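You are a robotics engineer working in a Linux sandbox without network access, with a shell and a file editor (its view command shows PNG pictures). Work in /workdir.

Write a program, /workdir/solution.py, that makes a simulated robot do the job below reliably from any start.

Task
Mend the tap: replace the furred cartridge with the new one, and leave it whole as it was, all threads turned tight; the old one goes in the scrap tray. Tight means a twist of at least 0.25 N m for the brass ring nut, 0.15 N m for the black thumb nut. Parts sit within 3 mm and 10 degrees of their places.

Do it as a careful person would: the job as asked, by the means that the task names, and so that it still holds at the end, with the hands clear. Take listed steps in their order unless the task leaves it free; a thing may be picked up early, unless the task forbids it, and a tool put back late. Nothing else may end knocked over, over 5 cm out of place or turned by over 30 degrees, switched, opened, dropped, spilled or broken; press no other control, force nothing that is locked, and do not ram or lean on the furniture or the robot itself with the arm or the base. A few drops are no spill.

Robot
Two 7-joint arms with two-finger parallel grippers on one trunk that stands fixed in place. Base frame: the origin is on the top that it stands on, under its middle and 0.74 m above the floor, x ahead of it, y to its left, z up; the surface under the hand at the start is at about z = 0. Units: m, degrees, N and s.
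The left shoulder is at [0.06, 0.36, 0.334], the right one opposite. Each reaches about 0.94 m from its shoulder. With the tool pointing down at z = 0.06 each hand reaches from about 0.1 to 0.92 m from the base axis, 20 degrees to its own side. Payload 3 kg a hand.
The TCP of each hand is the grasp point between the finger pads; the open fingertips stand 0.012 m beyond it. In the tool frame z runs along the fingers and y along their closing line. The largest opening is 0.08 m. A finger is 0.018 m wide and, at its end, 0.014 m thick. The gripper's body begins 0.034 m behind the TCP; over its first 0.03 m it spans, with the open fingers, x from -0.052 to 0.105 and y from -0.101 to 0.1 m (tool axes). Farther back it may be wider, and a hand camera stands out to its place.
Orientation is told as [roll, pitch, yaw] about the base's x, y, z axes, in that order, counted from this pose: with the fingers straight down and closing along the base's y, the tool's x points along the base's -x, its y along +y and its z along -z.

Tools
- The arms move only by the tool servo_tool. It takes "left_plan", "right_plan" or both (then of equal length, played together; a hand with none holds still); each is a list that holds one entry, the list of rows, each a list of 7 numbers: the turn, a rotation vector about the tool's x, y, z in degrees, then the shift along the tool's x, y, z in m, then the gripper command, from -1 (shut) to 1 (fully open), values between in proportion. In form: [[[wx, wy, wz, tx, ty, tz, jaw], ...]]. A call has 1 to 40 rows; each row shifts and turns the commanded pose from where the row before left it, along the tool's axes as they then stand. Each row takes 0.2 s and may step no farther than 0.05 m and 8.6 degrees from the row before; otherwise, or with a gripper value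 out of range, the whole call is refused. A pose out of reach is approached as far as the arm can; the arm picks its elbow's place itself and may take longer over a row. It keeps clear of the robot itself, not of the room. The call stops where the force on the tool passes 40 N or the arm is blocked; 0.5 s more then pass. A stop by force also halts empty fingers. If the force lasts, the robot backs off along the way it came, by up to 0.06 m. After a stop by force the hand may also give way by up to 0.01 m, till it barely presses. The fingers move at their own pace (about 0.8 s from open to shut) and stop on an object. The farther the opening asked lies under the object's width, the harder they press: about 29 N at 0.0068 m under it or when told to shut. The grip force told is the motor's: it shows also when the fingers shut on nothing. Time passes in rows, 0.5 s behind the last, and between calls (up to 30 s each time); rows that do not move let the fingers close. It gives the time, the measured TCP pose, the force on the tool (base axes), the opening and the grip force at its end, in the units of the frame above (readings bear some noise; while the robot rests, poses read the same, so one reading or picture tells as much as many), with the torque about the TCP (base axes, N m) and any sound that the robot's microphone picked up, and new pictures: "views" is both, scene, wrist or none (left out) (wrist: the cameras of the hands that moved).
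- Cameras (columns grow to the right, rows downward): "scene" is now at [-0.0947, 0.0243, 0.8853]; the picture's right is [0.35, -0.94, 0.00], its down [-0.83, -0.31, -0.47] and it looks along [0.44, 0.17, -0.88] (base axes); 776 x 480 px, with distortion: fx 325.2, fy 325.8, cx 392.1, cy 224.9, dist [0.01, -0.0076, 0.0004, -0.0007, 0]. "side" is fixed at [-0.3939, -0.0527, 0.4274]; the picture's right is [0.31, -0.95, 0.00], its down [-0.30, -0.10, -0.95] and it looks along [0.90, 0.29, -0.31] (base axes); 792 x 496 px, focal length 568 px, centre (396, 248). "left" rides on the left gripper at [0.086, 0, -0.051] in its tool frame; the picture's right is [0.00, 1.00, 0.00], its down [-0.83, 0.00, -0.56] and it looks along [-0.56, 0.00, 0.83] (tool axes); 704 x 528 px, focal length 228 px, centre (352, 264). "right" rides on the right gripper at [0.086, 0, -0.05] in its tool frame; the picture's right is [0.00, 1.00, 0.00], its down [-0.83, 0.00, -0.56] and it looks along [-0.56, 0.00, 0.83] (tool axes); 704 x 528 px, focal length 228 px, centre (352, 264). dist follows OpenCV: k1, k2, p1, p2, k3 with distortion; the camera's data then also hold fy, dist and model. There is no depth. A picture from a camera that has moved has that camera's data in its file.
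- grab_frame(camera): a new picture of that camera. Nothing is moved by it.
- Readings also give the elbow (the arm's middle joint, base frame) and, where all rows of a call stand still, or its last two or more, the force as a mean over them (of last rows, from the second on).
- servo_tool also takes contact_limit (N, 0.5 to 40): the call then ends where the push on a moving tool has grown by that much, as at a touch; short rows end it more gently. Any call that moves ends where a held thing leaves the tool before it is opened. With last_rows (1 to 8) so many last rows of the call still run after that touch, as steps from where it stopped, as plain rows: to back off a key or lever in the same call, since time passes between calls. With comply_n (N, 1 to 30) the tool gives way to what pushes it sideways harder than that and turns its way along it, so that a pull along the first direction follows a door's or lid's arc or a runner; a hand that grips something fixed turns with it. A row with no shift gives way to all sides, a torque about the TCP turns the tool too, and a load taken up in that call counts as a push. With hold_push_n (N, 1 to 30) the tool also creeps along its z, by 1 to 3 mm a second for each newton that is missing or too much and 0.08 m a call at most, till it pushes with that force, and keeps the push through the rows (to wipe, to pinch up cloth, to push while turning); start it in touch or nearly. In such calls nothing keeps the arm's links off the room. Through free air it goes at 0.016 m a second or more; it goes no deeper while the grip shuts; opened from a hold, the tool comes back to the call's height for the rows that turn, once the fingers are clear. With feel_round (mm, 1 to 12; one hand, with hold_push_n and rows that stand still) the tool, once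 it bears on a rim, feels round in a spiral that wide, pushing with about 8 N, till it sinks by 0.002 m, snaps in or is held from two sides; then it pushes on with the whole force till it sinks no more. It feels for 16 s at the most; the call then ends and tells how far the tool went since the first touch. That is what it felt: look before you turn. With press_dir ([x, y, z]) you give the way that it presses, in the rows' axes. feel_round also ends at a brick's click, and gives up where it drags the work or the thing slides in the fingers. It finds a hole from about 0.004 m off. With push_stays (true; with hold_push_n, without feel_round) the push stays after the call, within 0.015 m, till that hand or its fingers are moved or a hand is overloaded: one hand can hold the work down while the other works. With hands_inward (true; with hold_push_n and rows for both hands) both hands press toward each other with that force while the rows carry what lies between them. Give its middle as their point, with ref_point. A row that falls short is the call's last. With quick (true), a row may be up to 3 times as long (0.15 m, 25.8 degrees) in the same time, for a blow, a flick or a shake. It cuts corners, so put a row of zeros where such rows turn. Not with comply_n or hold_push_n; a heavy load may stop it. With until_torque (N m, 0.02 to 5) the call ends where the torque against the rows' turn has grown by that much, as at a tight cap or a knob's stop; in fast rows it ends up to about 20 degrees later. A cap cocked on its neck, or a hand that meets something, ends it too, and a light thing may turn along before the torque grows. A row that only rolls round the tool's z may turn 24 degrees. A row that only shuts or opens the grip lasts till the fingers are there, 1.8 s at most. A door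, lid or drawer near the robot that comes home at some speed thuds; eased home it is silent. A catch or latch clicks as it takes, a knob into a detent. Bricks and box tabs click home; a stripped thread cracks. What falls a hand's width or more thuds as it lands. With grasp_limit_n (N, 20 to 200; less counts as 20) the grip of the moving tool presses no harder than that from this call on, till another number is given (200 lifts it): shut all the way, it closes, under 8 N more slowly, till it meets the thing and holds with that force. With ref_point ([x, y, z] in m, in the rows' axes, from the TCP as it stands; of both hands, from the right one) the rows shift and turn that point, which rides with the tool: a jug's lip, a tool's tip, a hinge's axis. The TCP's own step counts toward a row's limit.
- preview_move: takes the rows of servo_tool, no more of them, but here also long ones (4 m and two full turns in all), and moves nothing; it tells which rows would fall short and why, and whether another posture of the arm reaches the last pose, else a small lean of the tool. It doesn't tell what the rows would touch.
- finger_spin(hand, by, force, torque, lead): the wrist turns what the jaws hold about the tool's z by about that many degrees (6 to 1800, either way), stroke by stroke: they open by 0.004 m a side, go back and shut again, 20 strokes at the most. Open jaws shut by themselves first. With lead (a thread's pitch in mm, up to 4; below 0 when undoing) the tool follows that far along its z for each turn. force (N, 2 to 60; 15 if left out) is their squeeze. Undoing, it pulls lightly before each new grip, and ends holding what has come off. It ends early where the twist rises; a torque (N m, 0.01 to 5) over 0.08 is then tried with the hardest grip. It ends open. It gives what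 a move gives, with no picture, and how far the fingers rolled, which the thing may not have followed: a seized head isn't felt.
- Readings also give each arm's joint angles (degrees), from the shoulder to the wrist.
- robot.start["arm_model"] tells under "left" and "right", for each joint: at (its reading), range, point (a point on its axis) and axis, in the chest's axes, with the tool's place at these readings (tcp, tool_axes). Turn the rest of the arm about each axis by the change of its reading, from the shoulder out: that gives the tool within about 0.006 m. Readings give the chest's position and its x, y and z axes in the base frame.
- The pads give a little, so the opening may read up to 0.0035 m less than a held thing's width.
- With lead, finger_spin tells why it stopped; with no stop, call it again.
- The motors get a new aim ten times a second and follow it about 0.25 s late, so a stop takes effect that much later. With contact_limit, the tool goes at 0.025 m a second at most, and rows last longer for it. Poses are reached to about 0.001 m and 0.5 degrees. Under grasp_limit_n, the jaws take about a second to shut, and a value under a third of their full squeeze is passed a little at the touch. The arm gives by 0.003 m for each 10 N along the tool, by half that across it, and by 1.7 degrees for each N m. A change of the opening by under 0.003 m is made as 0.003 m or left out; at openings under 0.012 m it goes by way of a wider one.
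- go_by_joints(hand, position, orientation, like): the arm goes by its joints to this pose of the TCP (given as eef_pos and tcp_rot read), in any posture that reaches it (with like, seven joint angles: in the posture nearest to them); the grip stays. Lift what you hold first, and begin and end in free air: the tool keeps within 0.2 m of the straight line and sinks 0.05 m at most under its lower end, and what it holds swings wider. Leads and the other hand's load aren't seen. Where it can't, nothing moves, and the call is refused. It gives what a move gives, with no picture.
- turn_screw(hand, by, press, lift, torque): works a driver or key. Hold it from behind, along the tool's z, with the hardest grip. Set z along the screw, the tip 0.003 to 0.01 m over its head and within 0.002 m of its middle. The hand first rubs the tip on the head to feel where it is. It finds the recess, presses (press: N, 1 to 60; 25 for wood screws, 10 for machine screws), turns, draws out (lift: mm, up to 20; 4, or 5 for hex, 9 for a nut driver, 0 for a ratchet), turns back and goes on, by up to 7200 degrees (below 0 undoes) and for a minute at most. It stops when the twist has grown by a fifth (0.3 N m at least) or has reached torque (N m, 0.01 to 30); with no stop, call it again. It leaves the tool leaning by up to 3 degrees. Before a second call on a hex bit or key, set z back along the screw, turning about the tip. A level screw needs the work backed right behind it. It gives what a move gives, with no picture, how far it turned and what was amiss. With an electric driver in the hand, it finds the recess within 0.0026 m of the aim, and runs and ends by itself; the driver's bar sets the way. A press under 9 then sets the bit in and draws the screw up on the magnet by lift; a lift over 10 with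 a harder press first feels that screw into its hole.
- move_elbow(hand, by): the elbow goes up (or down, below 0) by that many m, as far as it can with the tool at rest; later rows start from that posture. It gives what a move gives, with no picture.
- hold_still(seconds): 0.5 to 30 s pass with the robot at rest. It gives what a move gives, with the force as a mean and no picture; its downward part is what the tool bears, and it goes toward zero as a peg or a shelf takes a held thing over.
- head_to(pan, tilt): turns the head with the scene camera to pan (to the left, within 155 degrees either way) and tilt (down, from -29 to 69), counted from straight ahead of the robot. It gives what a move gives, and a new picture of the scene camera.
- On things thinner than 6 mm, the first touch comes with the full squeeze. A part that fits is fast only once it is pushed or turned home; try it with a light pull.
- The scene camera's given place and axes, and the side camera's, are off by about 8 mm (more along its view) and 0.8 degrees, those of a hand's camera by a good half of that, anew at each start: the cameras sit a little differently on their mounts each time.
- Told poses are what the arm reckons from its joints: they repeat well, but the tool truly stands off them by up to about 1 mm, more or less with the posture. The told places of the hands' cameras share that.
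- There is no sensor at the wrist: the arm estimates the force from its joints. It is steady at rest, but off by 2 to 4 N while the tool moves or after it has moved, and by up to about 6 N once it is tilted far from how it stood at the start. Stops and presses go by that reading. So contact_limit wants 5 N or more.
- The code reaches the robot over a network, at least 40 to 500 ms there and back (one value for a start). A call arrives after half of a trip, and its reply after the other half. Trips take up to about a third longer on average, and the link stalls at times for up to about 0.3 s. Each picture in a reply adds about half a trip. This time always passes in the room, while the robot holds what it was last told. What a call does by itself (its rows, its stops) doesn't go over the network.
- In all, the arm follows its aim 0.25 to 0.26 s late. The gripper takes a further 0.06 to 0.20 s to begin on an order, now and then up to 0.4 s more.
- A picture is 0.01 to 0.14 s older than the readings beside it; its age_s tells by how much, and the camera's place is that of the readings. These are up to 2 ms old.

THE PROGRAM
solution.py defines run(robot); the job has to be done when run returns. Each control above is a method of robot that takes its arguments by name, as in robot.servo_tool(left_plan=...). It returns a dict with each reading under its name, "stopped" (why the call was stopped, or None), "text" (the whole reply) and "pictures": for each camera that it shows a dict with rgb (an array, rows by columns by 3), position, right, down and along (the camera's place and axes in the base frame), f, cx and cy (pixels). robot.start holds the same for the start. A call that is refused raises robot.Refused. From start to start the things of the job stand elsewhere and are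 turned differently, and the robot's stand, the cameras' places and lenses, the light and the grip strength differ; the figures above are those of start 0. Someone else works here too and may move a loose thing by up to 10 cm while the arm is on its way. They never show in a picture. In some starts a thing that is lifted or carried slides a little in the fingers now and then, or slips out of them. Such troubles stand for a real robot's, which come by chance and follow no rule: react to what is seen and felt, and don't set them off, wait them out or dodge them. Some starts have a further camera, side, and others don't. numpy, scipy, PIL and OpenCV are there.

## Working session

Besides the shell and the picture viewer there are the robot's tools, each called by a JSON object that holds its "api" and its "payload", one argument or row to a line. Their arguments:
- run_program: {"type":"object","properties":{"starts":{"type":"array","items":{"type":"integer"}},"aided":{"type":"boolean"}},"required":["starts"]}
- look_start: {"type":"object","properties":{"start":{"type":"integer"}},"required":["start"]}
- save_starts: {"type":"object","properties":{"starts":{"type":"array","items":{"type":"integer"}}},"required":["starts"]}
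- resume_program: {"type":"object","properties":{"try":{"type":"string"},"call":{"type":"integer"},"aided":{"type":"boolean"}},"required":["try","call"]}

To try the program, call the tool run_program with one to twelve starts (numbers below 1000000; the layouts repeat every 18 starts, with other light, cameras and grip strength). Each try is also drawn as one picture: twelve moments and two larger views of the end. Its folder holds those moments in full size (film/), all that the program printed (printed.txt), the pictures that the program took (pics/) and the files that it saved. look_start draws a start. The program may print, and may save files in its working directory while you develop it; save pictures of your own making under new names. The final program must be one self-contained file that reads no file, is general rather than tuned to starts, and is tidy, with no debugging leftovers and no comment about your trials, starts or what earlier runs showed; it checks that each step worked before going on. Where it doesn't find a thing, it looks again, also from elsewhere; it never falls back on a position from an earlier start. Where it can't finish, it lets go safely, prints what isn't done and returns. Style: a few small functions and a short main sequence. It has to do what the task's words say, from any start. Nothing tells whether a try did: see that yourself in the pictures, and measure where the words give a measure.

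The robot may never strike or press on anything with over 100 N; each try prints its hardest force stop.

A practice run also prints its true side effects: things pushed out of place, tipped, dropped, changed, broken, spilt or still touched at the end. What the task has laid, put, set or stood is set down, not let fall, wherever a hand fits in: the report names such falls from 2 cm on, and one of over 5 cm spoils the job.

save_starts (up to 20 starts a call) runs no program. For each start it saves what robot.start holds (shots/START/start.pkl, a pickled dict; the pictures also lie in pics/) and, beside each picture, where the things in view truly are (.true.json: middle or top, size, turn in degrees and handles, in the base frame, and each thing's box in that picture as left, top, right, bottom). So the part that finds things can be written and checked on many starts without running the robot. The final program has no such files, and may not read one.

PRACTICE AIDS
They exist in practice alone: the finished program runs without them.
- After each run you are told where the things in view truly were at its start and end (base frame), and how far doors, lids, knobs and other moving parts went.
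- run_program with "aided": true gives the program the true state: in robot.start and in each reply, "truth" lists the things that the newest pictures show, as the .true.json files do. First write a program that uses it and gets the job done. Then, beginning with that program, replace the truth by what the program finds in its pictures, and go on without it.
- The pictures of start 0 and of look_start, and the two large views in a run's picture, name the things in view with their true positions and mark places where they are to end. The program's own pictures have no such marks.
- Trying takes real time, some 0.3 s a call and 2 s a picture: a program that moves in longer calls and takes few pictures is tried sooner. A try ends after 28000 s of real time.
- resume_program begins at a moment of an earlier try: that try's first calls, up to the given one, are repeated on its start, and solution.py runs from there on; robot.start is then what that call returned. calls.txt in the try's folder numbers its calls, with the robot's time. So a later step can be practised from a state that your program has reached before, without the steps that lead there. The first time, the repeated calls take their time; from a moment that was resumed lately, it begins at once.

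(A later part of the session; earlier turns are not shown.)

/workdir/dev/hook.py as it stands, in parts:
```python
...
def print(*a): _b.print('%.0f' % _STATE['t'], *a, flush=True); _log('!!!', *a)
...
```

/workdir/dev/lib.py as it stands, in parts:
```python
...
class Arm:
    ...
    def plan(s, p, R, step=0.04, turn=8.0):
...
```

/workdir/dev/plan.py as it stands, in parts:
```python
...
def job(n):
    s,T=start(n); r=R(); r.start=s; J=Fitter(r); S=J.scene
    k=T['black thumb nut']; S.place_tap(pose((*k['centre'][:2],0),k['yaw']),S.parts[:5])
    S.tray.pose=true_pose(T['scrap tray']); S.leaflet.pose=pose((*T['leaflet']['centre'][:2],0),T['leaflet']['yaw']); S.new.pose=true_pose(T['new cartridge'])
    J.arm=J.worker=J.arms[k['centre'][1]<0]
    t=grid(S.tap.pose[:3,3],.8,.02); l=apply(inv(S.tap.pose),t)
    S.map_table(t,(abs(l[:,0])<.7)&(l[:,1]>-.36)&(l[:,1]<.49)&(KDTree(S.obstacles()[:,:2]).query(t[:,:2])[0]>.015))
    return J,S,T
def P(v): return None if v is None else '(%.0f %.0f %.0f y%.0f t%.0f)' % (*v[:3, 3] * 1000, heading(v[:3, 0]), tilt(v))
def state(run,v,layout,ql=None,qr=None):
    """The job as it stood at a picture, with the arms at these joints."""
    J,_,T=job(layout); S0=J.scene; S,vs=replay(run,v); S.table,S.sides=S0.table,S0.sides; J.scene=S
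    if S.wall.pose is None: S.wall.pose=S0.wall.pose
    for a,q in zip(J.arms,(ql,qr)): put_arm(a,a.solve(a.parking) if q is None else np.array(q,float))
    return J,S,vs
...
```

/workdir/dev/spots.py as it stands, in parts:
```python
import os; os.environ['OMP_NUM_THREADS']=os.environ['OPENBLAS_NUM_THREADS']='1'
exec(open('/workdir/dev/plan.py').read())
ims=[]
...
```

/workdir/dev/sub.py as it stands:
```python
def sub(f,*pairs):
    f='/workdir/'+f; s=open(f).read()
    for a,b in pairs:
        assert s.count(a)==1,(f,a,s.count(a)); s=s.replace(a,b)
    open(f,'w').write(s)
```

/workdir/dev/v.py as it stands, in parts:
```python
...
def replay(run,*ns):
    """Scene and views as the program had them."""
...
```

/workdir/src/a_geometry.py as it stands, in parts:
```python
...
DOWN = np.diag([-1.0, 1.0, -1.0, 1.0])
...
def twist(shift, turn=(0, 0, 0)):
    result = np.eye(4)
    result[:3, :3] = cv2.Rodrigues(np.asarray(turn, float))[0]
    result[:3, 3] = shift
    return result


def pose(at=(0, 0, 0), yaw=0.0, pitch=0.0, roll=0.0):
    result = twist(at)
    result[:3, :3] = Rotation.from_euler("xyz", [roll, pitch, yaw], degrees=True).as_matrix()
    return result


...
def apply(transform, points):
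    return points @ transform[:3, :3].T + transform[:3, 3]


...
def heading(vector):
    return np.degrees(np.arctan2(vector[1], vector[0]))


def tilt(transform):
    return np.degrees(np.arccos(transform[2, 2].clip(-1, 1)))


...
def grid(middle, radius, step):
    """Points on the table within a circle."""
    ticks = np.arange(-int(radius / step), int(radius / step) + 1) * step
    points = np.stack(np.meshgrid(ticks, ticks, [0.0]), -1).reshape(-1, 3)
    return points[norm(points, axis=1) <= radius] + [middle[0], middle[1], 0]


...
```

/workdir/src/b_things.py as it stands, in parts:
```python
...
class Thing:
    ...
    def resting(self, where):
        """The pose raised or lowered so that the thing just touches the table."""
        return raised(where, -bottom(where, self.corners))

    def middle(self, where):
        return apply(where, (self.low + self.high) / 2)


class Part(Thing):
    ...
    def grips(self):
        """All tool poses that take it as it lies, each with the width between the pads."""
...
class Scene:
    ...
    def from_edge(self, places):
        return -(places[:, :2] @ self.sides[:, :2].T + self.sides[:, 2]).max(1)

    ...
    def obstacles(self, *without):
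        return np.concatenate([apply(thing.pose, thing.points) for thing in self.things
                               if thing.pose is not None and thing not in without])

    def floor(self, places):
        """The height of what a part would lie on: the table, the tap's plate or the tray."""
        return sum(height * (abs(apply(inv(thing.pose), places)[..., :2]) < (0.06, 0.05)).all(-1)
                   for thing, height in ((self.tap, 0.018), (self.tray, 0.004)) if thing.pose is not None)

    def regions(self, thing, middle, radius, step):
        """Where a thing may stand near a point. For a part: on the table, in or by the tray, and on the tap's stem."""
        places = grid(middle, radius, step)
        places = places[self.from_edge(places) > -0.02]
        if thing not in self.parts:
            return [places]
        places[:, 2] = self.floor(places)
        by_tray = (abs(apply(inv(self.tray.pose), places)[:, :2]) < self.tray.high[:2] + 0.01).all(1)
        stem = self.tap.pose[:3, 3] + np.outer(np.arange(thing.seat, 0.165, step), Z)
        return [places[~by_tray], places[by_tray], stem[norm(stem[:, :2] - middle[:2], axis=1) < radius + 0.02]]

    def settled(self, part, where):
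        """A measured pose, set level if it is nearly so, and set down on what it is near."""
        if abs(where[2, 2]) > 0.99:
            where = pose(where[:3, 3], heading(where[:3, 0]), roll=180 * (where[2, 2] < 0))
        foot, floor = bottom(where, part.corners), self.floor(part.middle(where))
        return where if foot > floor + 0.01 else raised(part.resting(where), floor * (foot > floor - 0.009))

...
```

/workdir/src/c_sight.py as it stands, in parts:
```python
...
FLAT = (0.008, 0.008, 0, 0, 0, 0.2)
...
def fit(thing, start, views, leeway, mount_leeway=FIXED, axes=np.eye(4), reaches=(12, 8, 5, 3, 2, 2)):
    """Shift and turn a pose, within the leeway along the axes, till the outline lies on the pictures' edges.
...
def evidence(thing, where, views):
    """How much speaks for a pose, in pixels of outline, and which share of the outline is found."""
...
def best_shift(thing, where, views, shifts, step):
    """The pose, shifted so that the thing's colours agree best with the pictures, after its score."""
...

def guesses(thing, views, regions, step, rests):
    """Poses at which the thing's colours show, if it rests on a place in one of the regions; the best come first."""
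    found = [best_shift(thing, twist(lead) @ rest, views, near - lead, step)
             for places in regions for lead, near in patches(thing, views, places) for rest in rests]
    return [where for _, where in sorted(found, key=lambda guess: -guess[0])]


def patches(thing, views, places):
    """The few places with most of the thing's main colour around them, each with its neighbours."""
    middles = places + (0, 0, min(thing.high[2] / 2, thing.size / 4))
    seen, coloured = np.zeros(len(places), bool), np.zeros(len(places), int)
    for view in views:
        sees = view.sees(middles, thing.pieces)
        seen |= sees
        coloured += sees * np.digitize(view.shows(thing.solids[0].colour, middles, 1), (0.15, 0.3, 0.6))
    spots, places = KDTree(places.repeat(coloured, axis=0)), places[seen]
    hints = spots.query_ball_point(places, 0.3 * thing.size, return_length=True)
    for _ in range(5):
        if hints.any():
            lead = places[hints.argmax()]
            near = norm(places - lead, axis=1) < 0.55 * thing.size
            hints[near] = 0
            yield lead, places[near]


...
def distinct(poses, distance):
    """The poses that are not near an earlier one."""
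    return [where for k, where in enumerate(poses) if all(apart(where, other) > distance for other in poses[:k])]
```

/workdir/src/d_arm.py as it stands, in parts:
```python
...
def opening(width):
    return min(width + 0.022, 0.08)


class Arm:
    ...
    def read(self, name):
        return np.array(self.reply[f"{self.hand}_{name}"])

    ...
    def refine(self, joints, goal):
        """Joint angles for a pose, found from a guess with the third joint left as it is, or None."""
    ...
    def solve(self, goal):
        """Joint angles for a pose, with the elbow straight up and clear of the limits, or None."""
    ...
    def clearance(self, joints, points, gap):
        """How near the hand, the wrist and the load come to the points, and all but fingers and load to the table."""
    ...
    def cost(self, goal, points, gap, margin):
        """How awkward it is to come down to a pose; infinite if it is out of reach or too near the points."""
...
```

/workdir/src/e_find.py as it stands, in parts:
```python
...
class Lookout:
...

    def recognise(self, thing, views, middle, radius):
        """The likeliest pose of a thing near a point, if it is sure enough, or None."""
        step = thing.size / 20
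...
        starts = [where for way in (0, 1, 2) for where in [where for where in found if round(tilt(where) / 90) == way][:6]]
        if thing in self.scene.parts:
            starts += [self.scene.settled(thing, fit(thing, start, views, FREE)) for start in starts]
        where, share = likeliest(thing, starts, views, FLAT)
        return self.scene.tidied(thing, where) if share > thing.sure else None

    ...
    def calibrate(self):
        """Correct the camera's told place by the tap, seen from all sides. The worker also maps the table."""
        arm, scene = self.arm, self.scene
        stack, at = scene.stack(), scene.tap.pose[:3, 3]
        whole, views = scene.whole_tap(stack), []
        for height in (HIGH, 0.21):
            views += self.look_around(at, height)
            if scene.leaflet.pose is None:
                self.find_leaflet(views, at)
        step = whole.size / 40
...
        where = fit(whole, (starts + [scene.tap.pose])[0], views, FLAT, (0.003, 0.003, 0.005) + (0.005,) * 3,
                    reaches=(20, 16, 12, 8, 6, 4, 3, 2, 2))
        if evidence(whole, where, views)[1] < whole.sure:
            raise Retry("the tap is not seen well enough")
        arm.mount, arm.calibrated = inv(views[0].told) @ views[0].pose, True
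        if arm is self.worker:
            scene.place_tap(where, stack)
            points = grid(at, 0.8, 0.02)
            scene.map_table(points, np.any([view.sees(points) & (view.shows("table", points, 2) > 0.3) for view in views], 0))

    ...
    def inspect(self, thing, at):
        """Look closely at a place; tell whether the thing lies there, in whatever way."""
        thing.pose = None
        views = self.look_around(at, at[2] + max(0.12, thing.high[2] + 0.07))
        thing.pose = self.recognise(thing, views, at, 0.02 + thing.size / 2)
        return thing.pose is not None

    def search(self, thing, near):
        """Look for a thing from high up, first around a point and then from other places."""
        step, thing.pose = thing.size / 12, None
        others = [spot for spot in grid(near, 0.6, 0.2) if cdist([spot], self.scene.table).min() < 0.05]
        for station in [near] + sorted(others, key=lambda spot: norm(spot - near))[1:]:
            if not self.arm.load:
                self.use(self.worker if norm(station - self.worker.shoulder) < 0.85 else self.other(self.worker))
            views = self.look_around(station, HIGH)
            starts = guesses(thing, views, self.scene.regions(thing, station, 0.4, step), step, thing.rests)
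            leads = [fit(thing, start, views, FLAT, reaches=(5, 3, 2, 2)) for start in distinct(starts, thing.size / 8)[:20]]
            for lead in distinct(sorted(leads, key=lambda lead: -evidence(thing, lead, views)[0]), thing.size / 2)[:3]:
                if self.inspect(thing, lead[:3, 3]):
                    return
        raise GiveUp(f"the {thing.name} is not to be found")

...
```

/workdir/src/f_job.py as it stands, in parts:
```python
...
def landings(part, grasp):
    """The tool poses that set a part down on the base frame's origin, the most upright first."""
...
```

```bash
cd /workdir && python3 - <<'EOF'
exec(open('dev/sub.py').read())
sub('src/c_sight.py',
('''def guesses(thing, views, regions, step, rests):
    """Poses at which the thing's colours show, if it rests on a place in one of the regions; the best come first."""
    found = [best_shift(thing, twist(lead) @ rest, views, near - lead, step)
             for places in regions for lead, near in patches(thing, views, places) for rest in rests]
    return [where for _, where in sorted(found, key=lambda guess: -guess[0])]


def patches(thing, views, places):
    """The few places with most of the thing's main colour around them, each with its neighbours."""
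''','''def guesses(thing, views, patches, step, rests):
    """Poses at which the thing's colours show, if it rests on a place in one of the patches; the best come first."""
    found = [best_shift(thing, twist(places[0]) @ rest, views, places - places[0], step)
             for places in patches for rest in rests]
    return [where for _, where in sorted(found, key=lambda guess: -guess[0])]


def coloured_patches(thing, views, places):
    """The few groups of places that show most of the thing's main colour, each with its middle first."""
'''),
('''            yield lead, places[near]
''','''            yield np.r_[[lead], places[near]]
'''))
s=open('src/b_things.py').read(); a=s.index('    def regions('); b=s.index('    def settled(')
open('src/b_things.py','w').write(s[:a]+s[b:])
sub('src/e_find.py',
('''    def recognise(self, thing, views, middle, radius):
        """The likeliest pose of a thing near a point, if it is sure enough, or None."""
        step = thing.size / 20
        found = guesses(thing, views, self.scene.regions(thing, middle, radius, step), step, thing.rests)
''','''    def guess(self, thing, views, middle, radius, step):
        """Rough poses of a thing near a point. A part may be on the table, in the tray or caught on the tap's stem."""
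        scene, places, patches = self.scene, grid(middle, radius, step), []
        places = places[scene.from_edge(places) > -0.02]
        if thing in scene.parts:
            places[:, 2] = scene.floor(places)
            by_tray = (abs(apply(inv(scene.tray.pose), places)[:, :2]) < scene.tray.high[:2] + 0.01).all(1)
            patches, places = list(coloured_patches(thing, views, places[by_tray])), places[~by_tray]
            if norm(middle[:2] - scene.tap.pose[:2, 3]) < radius + 0.02:
                patches.append(scene.tap.pose[:3, 3] + np.outer(np.arange(thing.seat, 0.165, 0.002), Z))
        return guesses(thing, views, chain(patches, coloured_patches(thing, views, places)), step, thing.rests)

    def recognise(self, thing, views, middle, radius):
        """The likeliest pose of a thing near a point, if it is sure enough, or None."""
        found = self.guess(thing, views, middle, radius, thing.size / 20)
'''),
("guesses(thing, views, self.scene.regions(thing, station, 0.4, step), step, thing.rests)","self.guess(thing, views, station, 0.4, thing.size / 12)"),
("        step, thing.pose = thing.size / 12, None\n","        thing.pose = None\n"),
('''        starts = guesses(whole, views, [grid(at, 0.05, step)], step, [pose(yaw=heading(scene.tap.pose[:3, 0]))])
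''','''        patches = coloured_patches(whole, views, grid(at, 0.05, step))
        starts = guesses(whole, views, patches, step, [pose(yaw=heading(scene.tap.pose[:3, 0]))])
'''))
EOF
cat > /tmp/t.py <<'EOF'
exec(open('/workdir/dev/plan.py').read())
import re
L=open('/workdir/runs/019_start121/log.txt').read(); ns=[int(x) for x in re.findall(r'look v(\d+)',L[L.index('search brass'):])[:3]]
J,S,vs=state('019_start121',ns[0],13); S,views=replay('019_start121',*ns); S.sides=J.scene.sides; J.scene=S; thing=S.ring; step=thing.size/12; t=time.time()
starts = J.guess(thing, views, np.array([.319,-.192,.196]), 0.4, step)
leads = [fit(thing, start, views, FLAT, reaches=(5, 3, 2, 2)) for start in distinct(starts, thing.size / 8)[:20]]
print([P(s) for s in distinct(starts, thing.size / 8)[:6]])
for l in distinct(sorted(leads, key=lambda lead: -evidence(thing, lead, views)[0]), thing.size / 2)[:4]: print(P(l),evidence(thing,l,views))
print(time.time()-t)
EOF
python3 /tmp/t.py; for n in 123 120; do echo == $n;  grep -v '^ *[0-9]* *\. \|look v' runs/019_start$n/log.txt | cut -c1-150 | grep -A22 '!!! Try' | head -64; done
```

```text
['(319 -191 106 y0 t0)', '(319 -191 123 y180 t180)', '(548 -392 28 y141 t90)', '(536 -380 28 y-56 t90)', '(489 -392 28 y-104 t90)', '(554 -380 28 y-163 t90)']
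(319 -191 106 y1 t0) (np.float64(482.08280794241466), np.float64(0.6826789166068137))
(273 -216 24 y53 t90) (np.float64(-5.2847790629362805), np.float64(0.2848538485446169))
(555 -369 24 y-140 t90) (np.float64(-7.73598826993782), np.float64(0.29100103433123803))
(472 -319 24 y-53 t90) (np.float64(-18.21435509903364), np.float64(0.28104031148584346))
7.308498859405518
== 123
  500  !!! Trying again: the brass ring nut slipped.
  500  recover
  506   search brass ring nut [318, -191, 164]
  518    inspect brass ring nut [435, -382, 28]
  538     = recognise brass ring nut None share 0.26  cpu 10.9
  538    inspect brass ring nut [499, -315, 24]
  563     = recognise brass ring nut None share 0.22  cpu 11.8
  563    inspect brass ring nut [535, -376, 4]
  597     = recognise brass ring nut None share 0.31  cpu 14.3
  631    inspect brass ring nut [452, -383, 28]
  651     = recognise brass ring nut None share 0.23  cpu 11.0
  651    inspect brass ring nut [381, -206, 42]
  681     = recognise brass ring nut None share 0.38  cpu 5.7
  681    inspect brass ring nut [477, -309, 24]
  703     = recognise brass ring nut None share 0.29  cpu 10.9
  728    inspect brass ring nut [557, -372, 24]
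  748     = recognise brass ring nut None share 0.23  cpu 9.6
  748    inspect brass ring nut [495, -332, 28]
  773     = recognise brass ring nut None share 0.28  cpu 12.1
  773    inspect brass ring nut [449, -368, 28]
  799     = recognise brass ring nut None share 0.23  cpu 10.7
  825    inspect brass ring nut [524, -336, 24]
  843     = recognise brass ring nut None share 0.27  cpu 13.0
--
 1366  !!! Trying again: the brass ring nut slipped.
 1366  recover
 1373   search brass ring nut [627, -523, 53]
 1386    inspect brass ring nut [627, -523, 0]
 1405     = recognise brass ring nut (626.6 -522.3 0.1 y-45 t0) share 0.65  cpu 11.1
 1405  fit_on brass ring nut@(626.6 -522.3 0.1 y-45 t0)
 1405   take brass ring nut@(626.6 -522.3 0.1 y-45 t0)
 1424    = confirm brass ring nut@(626.3 -522.2 0.1 y-45 t0)  share 0.62  cpu 0.3
 1442   = grasp [-0.5 -0.1  0.3] tilt 1.7 turn 1.7 share 0.56 (318.4 -191.1 180.8 y9 t0) 
 1442   insert (318.6 -191.4 121.0 y171 t180)
 1447   spin brass ring nut@(318.6 -191.4 107.0 y-45 t0) 1
 1595   = confirm brass ring nut@(318.6 -191.4 101.3 y-45 t0)  share 0.70  cpu 0.3
 1595  fit_on chrome cover@(466.6 -603.7 0.1 y-45 t0)
 1595   take chrome cover@(466.6 -603.7 0.1 y-45 t0)
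 1601    = confirm chrome cover@(466.5 -603.0 0.1 y-45 t0)  share 0.65  cpu 0.4
 1621   = grasp [-0.3 -0.2 -0.4] tilt 0.2 turn 0.6 share 0.72 (318.4 -191.8 173.9 y27 t0) 
 1621   insert (318.6 -191.4 124.5 y-99 t180)
 1632   = confirm chrome cover@(318.6 -191.4 98.4 y-45 t0)  share 0.70  cpu 0.3
 1632  fit_on mixer lever@(387.0 -543.5 0.1 y-116 t0)
 1632   take mixer lever@(387.0 -543.5 0.1 y-116 t0)
 1639    = confirm mixer lever@(387.4 -543.2 0.1 y-116 t0)  share 0.71  cpu 0.4
 1658   = grasp [-0.9  0.   0.3] tilt 0.1 turn 1.3 share 0.65 (318.3 -191.2 185.9 y-45 t0) 
 1658   insert (318.6 -191.4 143.0 y-45 t180)
== 120
  746  !!! Trying again: the jaws did not get what they were to take.
  746  recover
  749  fit_on brass ring nut@(544.3 312.9 0.1 y-136 t0)
  749   take brass ring nut@(544.3 312.9 0.1 y-136 t0)
  752    = confirm brass ring nut  share 0.06  cpu 0.2
  752    find brass ring nut [544, 313, 0]
  752     inspect brass ring nut [544, 313, 0]
  765      = recognise brass ring nut (565.0 258.4 0.1 y-136 t0) share 0.68  cpu 11.2
  765  !!! Trying again: the brass ring nut is not where it was.
  765  recover
  788  fit_on brass ring nut@(565.0 258.4 0.1 y-136 t0)
  788   take brass ring nut@(565.0 258.4 0.1 y-136 t0)
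  792    = confirm brass ring nut@(565.3 257.3 0.1 y-136 t0)  share 0.68  cpu 0.3
  810   = grasp [-2.2  0.1 -0.6] tilt 1.2 turn 1.2 share 0.59 (374.4 247.8 181.2 y-154 t0) 
  810   insert (373.3 246.6 120.4 y-154 t180)
  818   spin brass ring nut@(375.2 247.6 107.0 y-136 t0) 1
  941   = confirm brass ring nut@(375.2 247.6 101.8 y-136 t0)  share 0.71  cpu 0.4
  941  fit_on chrome cover@(704.0 512.8 0.1 y-136 t0)
  941   take chrome cover@(704.0 512.8 0.1 y-136 t0)
  949    = confirm chrome cover@(703.8 512.5 0.1 y-136 t0)  share 0.70  cpu 0.5
  971   = grasp [-0.8 -0.2 -0.2] tilt 0.2 turn 0.3 share 0.71 (375.2 247.4 172.8 y-154 t0) 
  971   insert (375.2 247.6 124.5 y26 t180)
  984   = confirm chrome cover@(375.2 247.6 98.5 y-136 t0)  share 0.72  cpu 0.3
  984  fit_on mixer lever@(602.7 474.3 0.1 y-88 t0)
  984   take mixer lever@(602.7 474.3 0.1 y-88 t0)
  989    = confirm mixer lever@(602.1 474.3 0.1 y-88 t0)  share 0.71  cpu 0.3
 1005   = grasp [-1.7  0.1  0.6] tilt 0.8 turn 1.4 share 0.62 (375.1 247.5 185.9 y-136 t0) 
 1005   insert (375.2 247.6 143.0 y44 t180)
 1016   = confirm mixer lever@(375.2 247.6 127.6 y-136 t0)  share 0.72  cpu 0.2
 1016  fit_on black thumb nut@(504.3 392.1 0.0 y-136 t0)
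 1016   take black thumb nut@(504.3 392.1 0.0 y-136 t0)
```

```bash
cd /workdir && for n in 18 20 37; do echo == $n;  grep -v '^ *[0-9]* *\. \|look v' /tmp/sim/$n/log.txt | cut -c1-190 | grep -A40 'SIM slip' | grep -v '  any_grip' | head -26; done
```

```text
== 18
  343    !!! SIM slip mixer lever (375 247 151 y-135 t0) -> (0 0 129 y-0 t0)
  346  !!! Trying again: the mixer lever slipped.
  346  recover
  346   !!! SIM TOUCH left (375 247 165 y-135 t180) 0.0
  351   search mixer lever [375, 247, 165]
  359    inspect mixer lever [296, 153, 19]
  369     = recognise mixer lever (345.4 200.4 44.1 y-137 t88) share 0.45  cpu 67.6
  369  fit_on mixer lever@(345.4 200.4 44.1 y-137 t88)
  369   relay mixer lever@(345.4 200.4 44.1 y-137 t88)
  369    push mixer lever@(345.4 200.4 44.1 y-137 t88) [[(315.8 231.7 64.0 y-47 t180) (339.8 206.3 64.0 y-47 t180)] [(315.8 231.7 64.0 y133 t180) (339.8 206.3 64.0 y133 t180)]]
  369    take mixer lever@(345.4 200.4 44.1 y-137 t88)
  369     = any_grip mixer lever@(345.4 200.4 44.1 y-137 t88) None share 0.45  cpu 0.2
  369     push mixer lever@(345.4 200.4 44.1 y-137 t88) nudges
  369  !!! Stopped: no hand can get at the mixer lever. Not done: fit on the mixer lever, fit on the black thumb nut.
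== 20
  360   !!! SIM slip black thumb nut (497 355 113 y-132 t0) -> (-158 -21 12 y8 t90)
  360  !!! Trying again: the black thumb nut slipped.
  360  recover
  366   search black thumb nut [497, 355, 127]
  375    inspect black thumb nut [471, 373, 12]
  384     = recognise black thumb nut (471.7 373.3 12.3 y32 t90) share 0.88  cpu 6.0
  384  fit_on black thumb nut@(471.7 373.3 12.3 y32 t90)
  384   relay black thumb nut@(471.7 373.3 12.3 y32 t90)
  384    take black thumb nut@(471.7 373.3 12.3 y32 t90)
  384     = any_grip black thumb nut@(471.7 373.3 12.3 y32 t90) [left (464.9 369.0 14.0 y-148 t180) 0.024] share 0.88  cpu 0.5
  388     = confirm black thumb nut@(471.7 373.2 12.3 y31 t90)  share 0.85  cpu 0.4
  397    put
  408     find black thumb nut@(513.3 385.4 12.3 y18 t90) [505, 383, 12]
  408      inspect black thumb nut@(513.3 385.4 12.3 y18 t90) [505, 383, 12]
  416       = recognise black thumb nut (513.4 385.4 12.3 y-160 t90) share 0.88  cpu 5.7
  416   relay black thumb nut@(513.4 385.4 12.3 y-160 t90)
  416    take black thumb nut@(513.4 385.4 12.3 y-160 t90)
  416     = any_grip black thumb nut@(513.4 385.4 12.3 y-160 t90) [left (505.8 382.9 14.0 y18 t180) 0.024] share 0.88  cpu 0.6
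  420     = confirm black thumb nut@(513.3 385.4 12.3 y-160 t90)  share 0.89  cpu 0.5
  430    put
  440     find black thumb nut@(513.3 385.4 12.3 y-153 t90) [506, 380, 12]
  440      inspect black thumb nut@(513.3 385.4 12.3 y-153 t90) [506, 380, 12]
  449       = recognise black thumb nut (513.4 385.5 12.4 y84 t90) share 0.88  cpu 6.6
  449   relay black thumb nut@(513.4 385.5 12.4 y84 t90)
  449    take black thumb nut@(513.4 385.5 12.4 y84 t90)
  449     = any_grip black thumb nut@(513.4 385.5 12.4 y84 t90) [left (506.9 380.8 14.0 y-144 t180) 0.024] share 0.88  cpu 0.5
== 37
  113     !!! SIM slip mixer lever (395 550 161 y-90 t0) -> (-228 -136 21 y147 t180)
  116  !!! Trying again: the mixer lever slipped.
  116  recover
  121   search mixer lever [395, 550, 175]
  129    inspect mixer lever [440, 505, 21]
  139     = recognise mixer lever (440.2 504.8 21.1 y12 t180) share 0.92  cpu 15.5
  139  take_off mixer lever@(440.2 504.8 21.1 y12 t180)
  139   relay mixer lever@(440.2 504.8 21.1 y12 t180)
  144    calibrate
  162    = calibrate (0.0 0.1 0.1 y-0 t0) None share 0.92  cpu 4.4
  162    take mixer lever@(440.2 504.8 21.1 y12 t180)
  162     = any_grip mixer lever@(440.2 504.8 21.1 y12 t180) [left (489.1 514.9 14.0 y-168 t180) 0.0146] share 0.92  cpu 0.3
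  173     = confirm mixer lever@(440.1 504.8 21.1 y12 t180)  share 0.91  cpu 0.3
  183    meeting
  183    = meeting (0.0 0.1 0.1 y-0 t0) [(350.0 142.9 300.0 y-180 t90) (0.0 0.0 14.0 y180 t180)] share 0.91  cpu 1.6
  183    hand_over (350.0 142.9 300.0 y-180 t90) (0.0 0.0 14.0 y180 t180)
  213    put
  213  !!! Stopped: there is no place for the mixer lever. Not done: take off the mixer lever, take off the chrome cover, take off the brass ring nut, scrap the furred cartridge, fit on the 
  213  !!! SIM TOUCH right (300 136 103 y180 t90) -0.0002015108946893246
  231  !!! SIM moved black thumb nut (-154 24 0 y9 t0)
```

```bash
cd /workdir && python3 - <<'EOF'
import glob,re
for f in sorted(glob.glob('runs/*/log.txt')):
    L=open(f).read().split('\n')
    for i,l in enumerate(L):
        if 'left the tool' in l:
            nm=next((m.group(1) for x in L[i:i+4] if (m:=re.search(r'the ([a-z ]+) slipped',x))),'?')
            res=next((x for x in L[i:] if '= recognise '+nm in x and 'None' not in x),'')
            grab=next((x for x in L[i::-1] if re.search(r'  (take|spin) |^ *\d+ +take ',x)),'')
            print(f[5:-8],nm,'t',l.split()[0],re.search(r'\w+ \(.*?\)',l).group(0),'->',(re.search(r'\(.*?\) share \S+',res) or [''])[0], 'from',(re.search(r'\(\S+ \S+ \S+',grab) or [''])[0])
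EOF
```

```text
018_start100 black thumb nut t 229 creep (236.9 11.4 29.5 y36 t0) ->  from (318.3 -190.6 149.9
018_start105 brass ring nut t 565 rows (411.5 -350.2 181.3 y-76 t0) -> (373.3 -296.2 16.7 y-45 t180) share 0.58 from (383.2 -552.7 0.1
018_start106 chrome cover t 276 rows (513.1 457.1 145.6 y-126 t0) -> (498.6 459.1 0.1 y-135 t0) share 0.58 from (339.3 212.4 98.0
019_start121 brass ring nut t 541 rows (318.8 -192.4 196.1 y75 t0) ->  from (318.6 -191.1 101.7
019_start123 brass ring nut t 500 rows (318.1 -191.3 164.3 y77 t0) -> (318.6 -191.4 109.9 y-45 t0) share 0.54 from (318.6 -191.4 101.7
019_start123 brass ring nut t 1366 rows (627.4 -522.7 53.1 y171 t0) -> (626.6 -522.3 0.1 y-45 t0) share 0.65 from (628.6 -524.5 0.1
```

```bash
cd /workdir && ls runs | awk -F_ '{print $1}' | uniq -c | tr '\n' ' '; echo; for f in runs/0{1[0-7],0[5-9]}_*/printed.txt; do grep -l 'slipped' $f; done | wc -l; grep -h -o 'the [a-z ]* slipped\|the [a-z ]* slid[a-z ]*' runs/*/printed.txt | sort | uniq -c; for f in $(grep -l 'slipped' runs/01[3-7]*/printed.txt); do echo == $f; grep -A14 slipped $f | grep 'slipped\|recognise' | head -3 | cut -c1-200; done
```

```text
      1 002       1 003       1 004       1 005       1 006       1 007       1 008       1 009       1 010       1 011       4 012       6 013       2 014      12 015       2 016       2 017      12 018      12 019 
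4
      2 the black thumb nut slipped
      1 the brass ring nut slid in the fingers
      7 the brass ring nut slipped
      1 the chrome cover slipped
      4 the mixer lever slipped
== runs/015_start0/printed.txt
RETRY the mixer lever slipped out
== runs/015_start1/printed.txt
RETRY the mixer lever slipped out
== runs/015_start15/printed.txt
RETRY the mixer lever slipped out
== runs/015_start4/printed.txt
RETRY the brass ring nut slipped out
RETRY the brass ring nut slipped out
RETRY the mixer lever slipped out
```

```bash
cd /workdir && for n in 0 1 15 4; do echo == $n; grep -B2 -A4 'slipped out' runs/015_start$n/printed.txt | cut -c1-210; done | head -60
```

```text
== 0
grip mixer lever       t 880 [456.7 498.9  14.1] y -20 F [0.0, -0.8, 0.2] gap 0.0374 q [-29  24   6 149 -17   8 -26]  []
lifted                 t 884 [456.6 498.6 121.2] y -20 F [-0.3, -0.4, -1.7] gap 0.0374 q [-36   3  17 153  -2  24 -38]  []
RETRY the mixer lever slipped out
retry                  t 888 [455.3 444.  214.1] y  -8 F [0.4, 1.0, -0.6] gap 0.0 q [-32 -15  21 154   8  40 -25] ng left the tool; the commanded pose is now the measured one ['heard: thud']
   lost at {'name': 'mixer lever', 'centre': [0.42, 0.525, 0.011], 'size': [0.099, 0.038, 0.021], 'yaw': 174.0, 'tilt': 180, 'foot_top_z': [0.0, 0.021]}
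GIVE UP mixer lever tilted {'name': 'mixer lever', 'centre': [0.42, 0.525, 0.011], 'size': [0.099, 0.038, 0.021], 'yaw': 174.0, 'tilt': 180, 'foot_top_z': [0.0, 0.021]}
end                    t 910 [374.1 247.5 279.7] y-140 F [-0.5, -0.5, 0.5] gap 0.08 q [  14  -36    6  160    4   55 -124]  []
== 1
grip mixer lever       t 252 [374.  247.2 142.9] y  45 F [-4.7, 2.5, 0.4] gap 0.0375 q [-50 -59  84 162  73  63  16]  []
lifted                 t 254 [374.1 246.9 186. ] y  45 F [-0.9, 1.0, -4.3] gap 0.0375 q [-46 -62  74 161  66  68  19]  []
RETRY the mixer lever slipped out
retry                  t 257 [374.  247.2 210.8] y  45 F [-1.1, 1.5, -1.6] gap 0.0 q [-44 -64  69 160  62  72  20] ng left the tool; the commanded pose is now the measured one ['heard: thud']
   lost at {'name': 'mixer lever', 'centre': [0.349, 0.144, 0.015], 'size': [0.099, 0.038, 0.021], 'yaw': 27.0, 'tilt': 90, 'foot_top_z': [-0.011, 0.041]}
GIVE UP mixer lever tilted {'name': 'mixer lever', 'centre': [0.349, 0.144, 0.015], 'size': [0.099, 0.038, 0.021], 'yaw': 27.0, 'tilt': 90, 'foot_top_z': [-0.011, 0.041]}
end                    t 277 [374.8 246.9 280. ] y-140 F [-1.0, 0.7, -0.6] gap 0.0798 q [ -11  -41   31  159   23   59 -138]  []
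== 15
grip mixer lever       t 226 [ 317.7 -190.9  143.3] y 135 F [-1.2, 0.2, -1.0] gap 0.0372 q [ 54 -20 -26 172 -19  27 -89]  []
lifted                 t 228 [ 317.5 -190.9  187. ] y 135 F [-0.4, 0.6, -3.0] gap 0.0372 q [ 52 -30 -24 171 -19  39 -88]  []
RETRY the mixer lever slipped out
retry                  t 241 [223.2  69.9  38.8] y 160 F [-0.2, 0.8, -0.7] gap 0.0133 q [ 77  22  -6 143   8  15 -96] ng left the tool; the commanded pose is now the measured one []
   lost at {'name': 'mixer lever', 'centre': [0.254, 0.06, 0.011], 'size': [0.099, 0.038, 0.021], 'yaw': -21.0, 'tilt': 0, 'foot_top_z': [0.0, 0.021]}
down                   t 329 [ 318.7 -191.8  124.1] y 135 F [0.9, 1.6, 0.5] gap 0.077 q [   5  -15   35  172   23   23 -118]  []
grip chrome cover      t 335 [ 319.1 -191.8  124.9] y 135 F [-0.3, 0.7, 0.0] gap 0.0546 q [   5  -16   35  172   23   23 -117]  []
== 4
     ([0.375, 0.247, 0.12], -114.0, 0)
MOVED brass ring nut [0.375 0.247 0.102] [0.375 0.247 0.112]
RETRY the brass ring nut slipped out
retry                  t 499 [375.2 247.5 182.6] y  66 F [1.0, 0.4, -1.5] gap 0.0054 q [-111   35  122  164  -44   45  117] ng left the tool; the commanded pose is now the measured one []
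   lost at {'name': 'brass ring nut', 'centre': [0.375, 0.247, 0.115], 'size': [0.048, 0.048, 0.017], 'yaw': -115.0, 'tilt': 0, 'foot_top_z': [0.106, 0.123]}
down                   t 541 [375.5 247.3 124.7] y  45 F [1.2, 1.4, -0.4] gap 0.0698 q [-95  27 102 164 -53  34 101]  []
grip brass ring nut    t 547 [374.  247.  124.5] y  45 F [-1.9, 2.2, 0.3] gap 0.0483 q [-96  27 102 164 -53  33 102]  []
--
grip brass ring nut    t 992 [516.9 418.2  16.7] y  20 F [2.6, 1.1, 0.4] gap 0.0486 q [-64  41  47 136 -68  31  59]  []
lifted                 t 995 [516.8 417.6 119.3] y  20 F [2.1, 1.4, 0.2] gap 0.0435 q [-82  29  70 142 -49  38  47]  ['heard: thud']
RETRY the brass ring nut slipped out
retry                  t 996 [517.1 417.7 121.5] y  20 F [2.2, 0.8, -0.6] gap 0.0 q [-83  29  70 142 -48  38  46] ng left the tool; the commanded pose is now the measured one []
   lost at {'name': 'brass ring nut', 'centre': [0.522, 0.423, 0.009], 'size': [0.048, 0.048, 0.017], 'yaw': -94.0, 'tilt': 0, 'foot_top_z': [0.0, 0.017]}
grasp brass ring nut 20 0 0.04
down                   t1031 [522.5 423.8  16.9] y -74 F [2.4, 0.7, 0.7] gap 0.0739 q [-83  66  66 134 -88  56 -30]  []
--
down                   t1237 [424.9 466.5  14.2] y  40 F [2.4, 1.3, -2.0] gap 0.064 q [-62  28  32 150 -66  15  72]  []
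grip mixer lever       t1240 [424.9 466.4  14. ] y  40 F [2.0, 2.4, -0.7] gap 0.0374 q [-62  28  32 150 -65  16  72]  []
RETRY the mixer lever slipped out
retry                  t1242 [425.8 466.4  65.5] y  40 F [0.9, 1.0, -1.1] gap 0.0 q [-75  17  49 155 -45  19  56] ng left the tool; the commanded pose is now the measured one []
   lost at {'name': 'mixer lever', 'centre': [0.394, 0.474, 0.011], 'size': [0.099, 0.038, 0.021], 'yaw': -165.0, 'tilt': 0, 'foot_top_z': [0.0, 0.021]}
grasp mixer lever 180 0 0.57
down                   t1289 [422.9 481.8  14.8] y  15 F [1.9, 0.6, -0.2] gap 0.064 q [-79  34  45 148 -75  24  50]  []
--
down                   t1338 [459.2 346.9  14.5] y -99 F [1.4, 1.4, 0.1] gap 0.0506 q [-72  48  58 145 -84  40 -41]  []
grip black thumb nut   t1340 [459.2 347.   14.2] y -99 F [1.6, 1.0, -0.4] gap 0.0234 q [-72  48  58 145 -84  40 -41]  []
RETRY the black thumb nut slipped out
retry                  t1344 [458.6 346.8 119.6] y -99 F [1.4, 0.6, -1.3] gap 0.0 q [-92  40  84 151 -64  46 -53] ng left the tool; the commanded pose is now the measured one ['heard: thud']
   lost at {'name': 'black thumb nut', 'centre': [0.445, 0.333, 0.009], 'size': [0.025, 0.025, 0.017], 'yaw': 62.0, 'tilt': 0, 'foot_top_z': [0.0, 0.017]}
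grasp black thumb nut 200 0 0.06
down                   t1380 [445.7 333.3  14.4] y -98 F [1.1, 1.6, 0.8] gap 0.0499 q [-70  47  58 147 -85  38 -37]  []
```

```bash
cd /workdir && cat > /tmp/t.py <<'EOF'
exec(open('/workdir/dev/plan.py').read())
J,S,T=job(2); a=J.worker
for p in (S.knob,S.ring,S.cover,S.new):
  p.pose=p.resting(pose((.5134,.3854,0),-160,90)); pts=J.obstacles(a,p); print(p.name)
  for g,w in p.grips():
    gr=inv(g)@p.pose; L=landings(p,gr); q=a.solve(g)
    if w==p.width or p is S.new and 0: print('  ',P(g),'land %.0f'%tilt(L[0]@gr),'cost %.1f'%a.cost(g,pts,opening(w),.003),q is not None and (q.round(),round(a.clearance(q,pts,opening(w)),4)))
  p.pose=None
EOF
python3 /tmp/t.py | cut -c1-150 | head -32
```

```text
black thumb nut
   (506 383 14 y20 t180) land 90 cost 0.6 (array([  -3.,   25.,    0.,  145.,   -0.,   10., -163.]), np.float64(0.0259))
   (506 383 16 y20 t165) land 90 cost 0.9 (array([   6.,   28.,    0.,  150.,   30.,  -13., -184.]), np.float64(0.0084))
   (506 383 16 y20 t165) land 90 cost 0.7 (array([  -4.,   27.,    0.,  135.,    8.,   33., -171.]), np.float64(0.0291))
   (506 383 17 y20 t150) land 90 cost inf False
   (506 383 17 y20 t150) land 105 cost inf (array([  -5.,   32.,    0.,  124.,    9.,   54., -173.]), np.float64(0.0003))
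   (506 383 17 y20 t135) land 30 cost inf False
   (506 383 17 y20 t135) land 165 cost inf (array([  -7.,   40.,    0.,  111.,   10.,   73., -173.]), np.float64(-0.0283))
   (506 383 14 y-160 t180) land 90 cost 0.1 (array([ -3.,  25.,   0., 145.,  -0.,  10.,  17.]), np.float64(0.0259))
   (506 383 16 y-160 t165) land 90 cost 0.1 (array([ -4.,  27.,   0., 135.,   8.,  33.,   9.]), np.float64(0.0388))
   (506 383 16 y-160 t165) land 90 cost 0.2 (array([  6.,  28.,   0., 150.,  30., -13.,  -4.]), np.float64(0.0083))
   (506 383 17 y-160 t150) land 90 cost 0.1 (array([ -5.,  32.,   0., 124.,   9.,  54.,   7.]), np.float64(0.0268))
   (506 383 17 y-160 t150) land 30 cost inf False
   (506 383 17 y-160 t135) land 105 cost 0.1 (array([ -7.,  40.,   0., 111.,  10.,  73.,   7.]), np.float64(0.0092))
   (506 383 17 y-160 t135) land 15 cost inf False
brass ring nut
   (506 383 24 y20 t180) land 90 cost 0.6 (array([  -3.,   23.,    0.,  145.,   -0.,   11., -163.]), np.float64(0.0303))
   (506 383 24 y20 t165) land 90 cost 0.9 (array([   6.,   27.,    0.,  150.,   34.,  -12., -188.]), np.float64(0.0099))
   (506 383 24 y20 t165) land 90 cost 0.7 (array([  -4.,   26.,    0.,  136.,    8.,   34., -170.]), np.float64(0.0373))
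   (506 383 24 y20 t150) land 90 cost inf False
   (506 383 24 y20 t150) land 105 cost 0.8 (array([  -5.,   31.,    0.,  124.,    9.,   54., -172.]), np.float64(0.0076))
   (506 383 24 y20 t135) land 30 cost inf False
   (506 383 24 y20 t135) land 165 cost inf (array([  -7.,   39.,    0.,  111.,   10.,   74., -173.]), np.float64(-0.021))
   (506 383 24 y-160 t180) land 90 cost 0.1 (array([ -3.,  23.,   0., 145.,  -0.,  11.,  17.]), np.float64(0.0303))
   (506 383 24 y-160 t165) land 90 cost 0.1 (array([ -4.,  26.,   0., 136.,   8.,  34.,  10.]), np.float64(0.042))
   (506 383 24 y-160 t165) land 30 cost 0.2 (array([  6.,  27.,   0., 150.,  34., -12.,  -8.]), np.float64(0.0098))
   (506 383 24 y-160 t150) land 90 cost 0.1 (array([ -5.,  31.,   0., 124.,   9.,  54.,   8.]), np.float64(0.0341))
   (506 383 24 y-160 t150) land 30 cost inf False
   (506 383 24 y-160 t135) land 90 cost 0.1 (array([ -7.,  39.,   0., 111.,  10.,  74.,   7.]), np.float64(0.0165))
   (506 383 24 y-160 t135) land 15 cost inf False
chrome cover
   (501 381 28 y20 t180) land 90 cost 0.6 (array([  -3.,   22.,    0.,  146.,   -0.,   11., -163.]), np.float64(0.0275))
```

```bash
cd /workdir && cat > /tmp/t.py <<'EOF'
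exec(open('/workdir/dev/plan.py').read())
J,S,T=job(2)
for a in J.arms: print(a.model['range'].tolist())
a=J.worker
for lean_,d in product((30,45),(0,15,45,90,135,180)):
  g=pose((.506,.383,.017),180+d,-lean_)@DOWN
  out=[]
  for seed in ([0,0,0,140,0,40,0],[0,20,0,150,0,-30,0]):
    q=a.refine(np.array(seed,float),g); out.append(None if q is None else q.round().astype(int).tolist())
  print(lean_,d,g[:3,2].round(2),a.solve(g) is not None,out)
EOF
python3 /tmp/t.py
```

```text
[[-164.0, 164.0], [-99.0, 99.0], [-164.0, 164.0], [6.0, 174.0], [-164.0, 164.0], [-33.0, 179.0], [-209.0, 119.0]]
[[-164.0, 164.0], [-99.0, 99.0], [-164.0, 164.0], [6.0, 174.0], [-164.0, 164.0], [-33.0, 179.0], [-209.0, 119.0]]
30 0 [-0.5   0.   -0.87] True [[-3, 33, 0, 123, -2, 54, -181], [-2, 64, 0, 77, -181, -69, -2]]
30 15 [-0.48 -0.13 -0.87] True [[-5, 32, 0, 123, 6, 54, -175], [-6, 64, 0, 78, -175, -68, 6]]
30 45 [-0.35 -0.35 -0.87] True [[-8, 31, 0, 127, 23, 49, -163], [-12, 60, 0, 85, -162, -62, 21]]
30 90 [-0.   -0.5  -0.87] True [[-8, 27, 0, 136, 57, 36, -151], [-21, 50, 0, 106, -138, -45, 34]]
30 135 [ 0.35 -0.35 -0.87] True [[-3, 25, 0, 140, 105, 23, -150], [-26, 38, 0, 139, -75, -29, 5]]
30 180 [ 0.5  -0.   -0.87] False [[-5, 35, 0, 154, -4, -40, -1], [-5, 35, 0, 154, -4, -40, -1]]
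45 0 [-0.71  0.   -0.71] True [[-2, 41, 0, 110, -2, 75, -181], [-2, 78, 0, 57, -182, -90, -2]]
45 15 [-0.68 -0.18 -0.71] True [[-6, 41, 0, 110, 7, 74, -175], [-6, 78, 0, 58, -174, -89, 6]]
45 45 [-0.5  -0.5  -0.71] True [[-12, 38, 0, 116, 25, 68, -165], [-14, 72, 0, 70, -158, -80, 19]]
45 90 [-0.   -0.71 -0.71] True [[-15, 31, 0, 131, 60, 52, -158], [-25, 58, 0, 100, -130, -57, 24]]
45 135 [ 0.5  -0.5  -0.71] True [[-10, 26, 0, 142, 113, 39, -164], [-29, 47, 0, 139, -69, -47, -7]]
45 180 [ 0.71 -0.   -0.71] False [[-5, 47, 0, 153, -4, -64, -2], [-5, 47, 0, 153, -4, -64, -2]]
```

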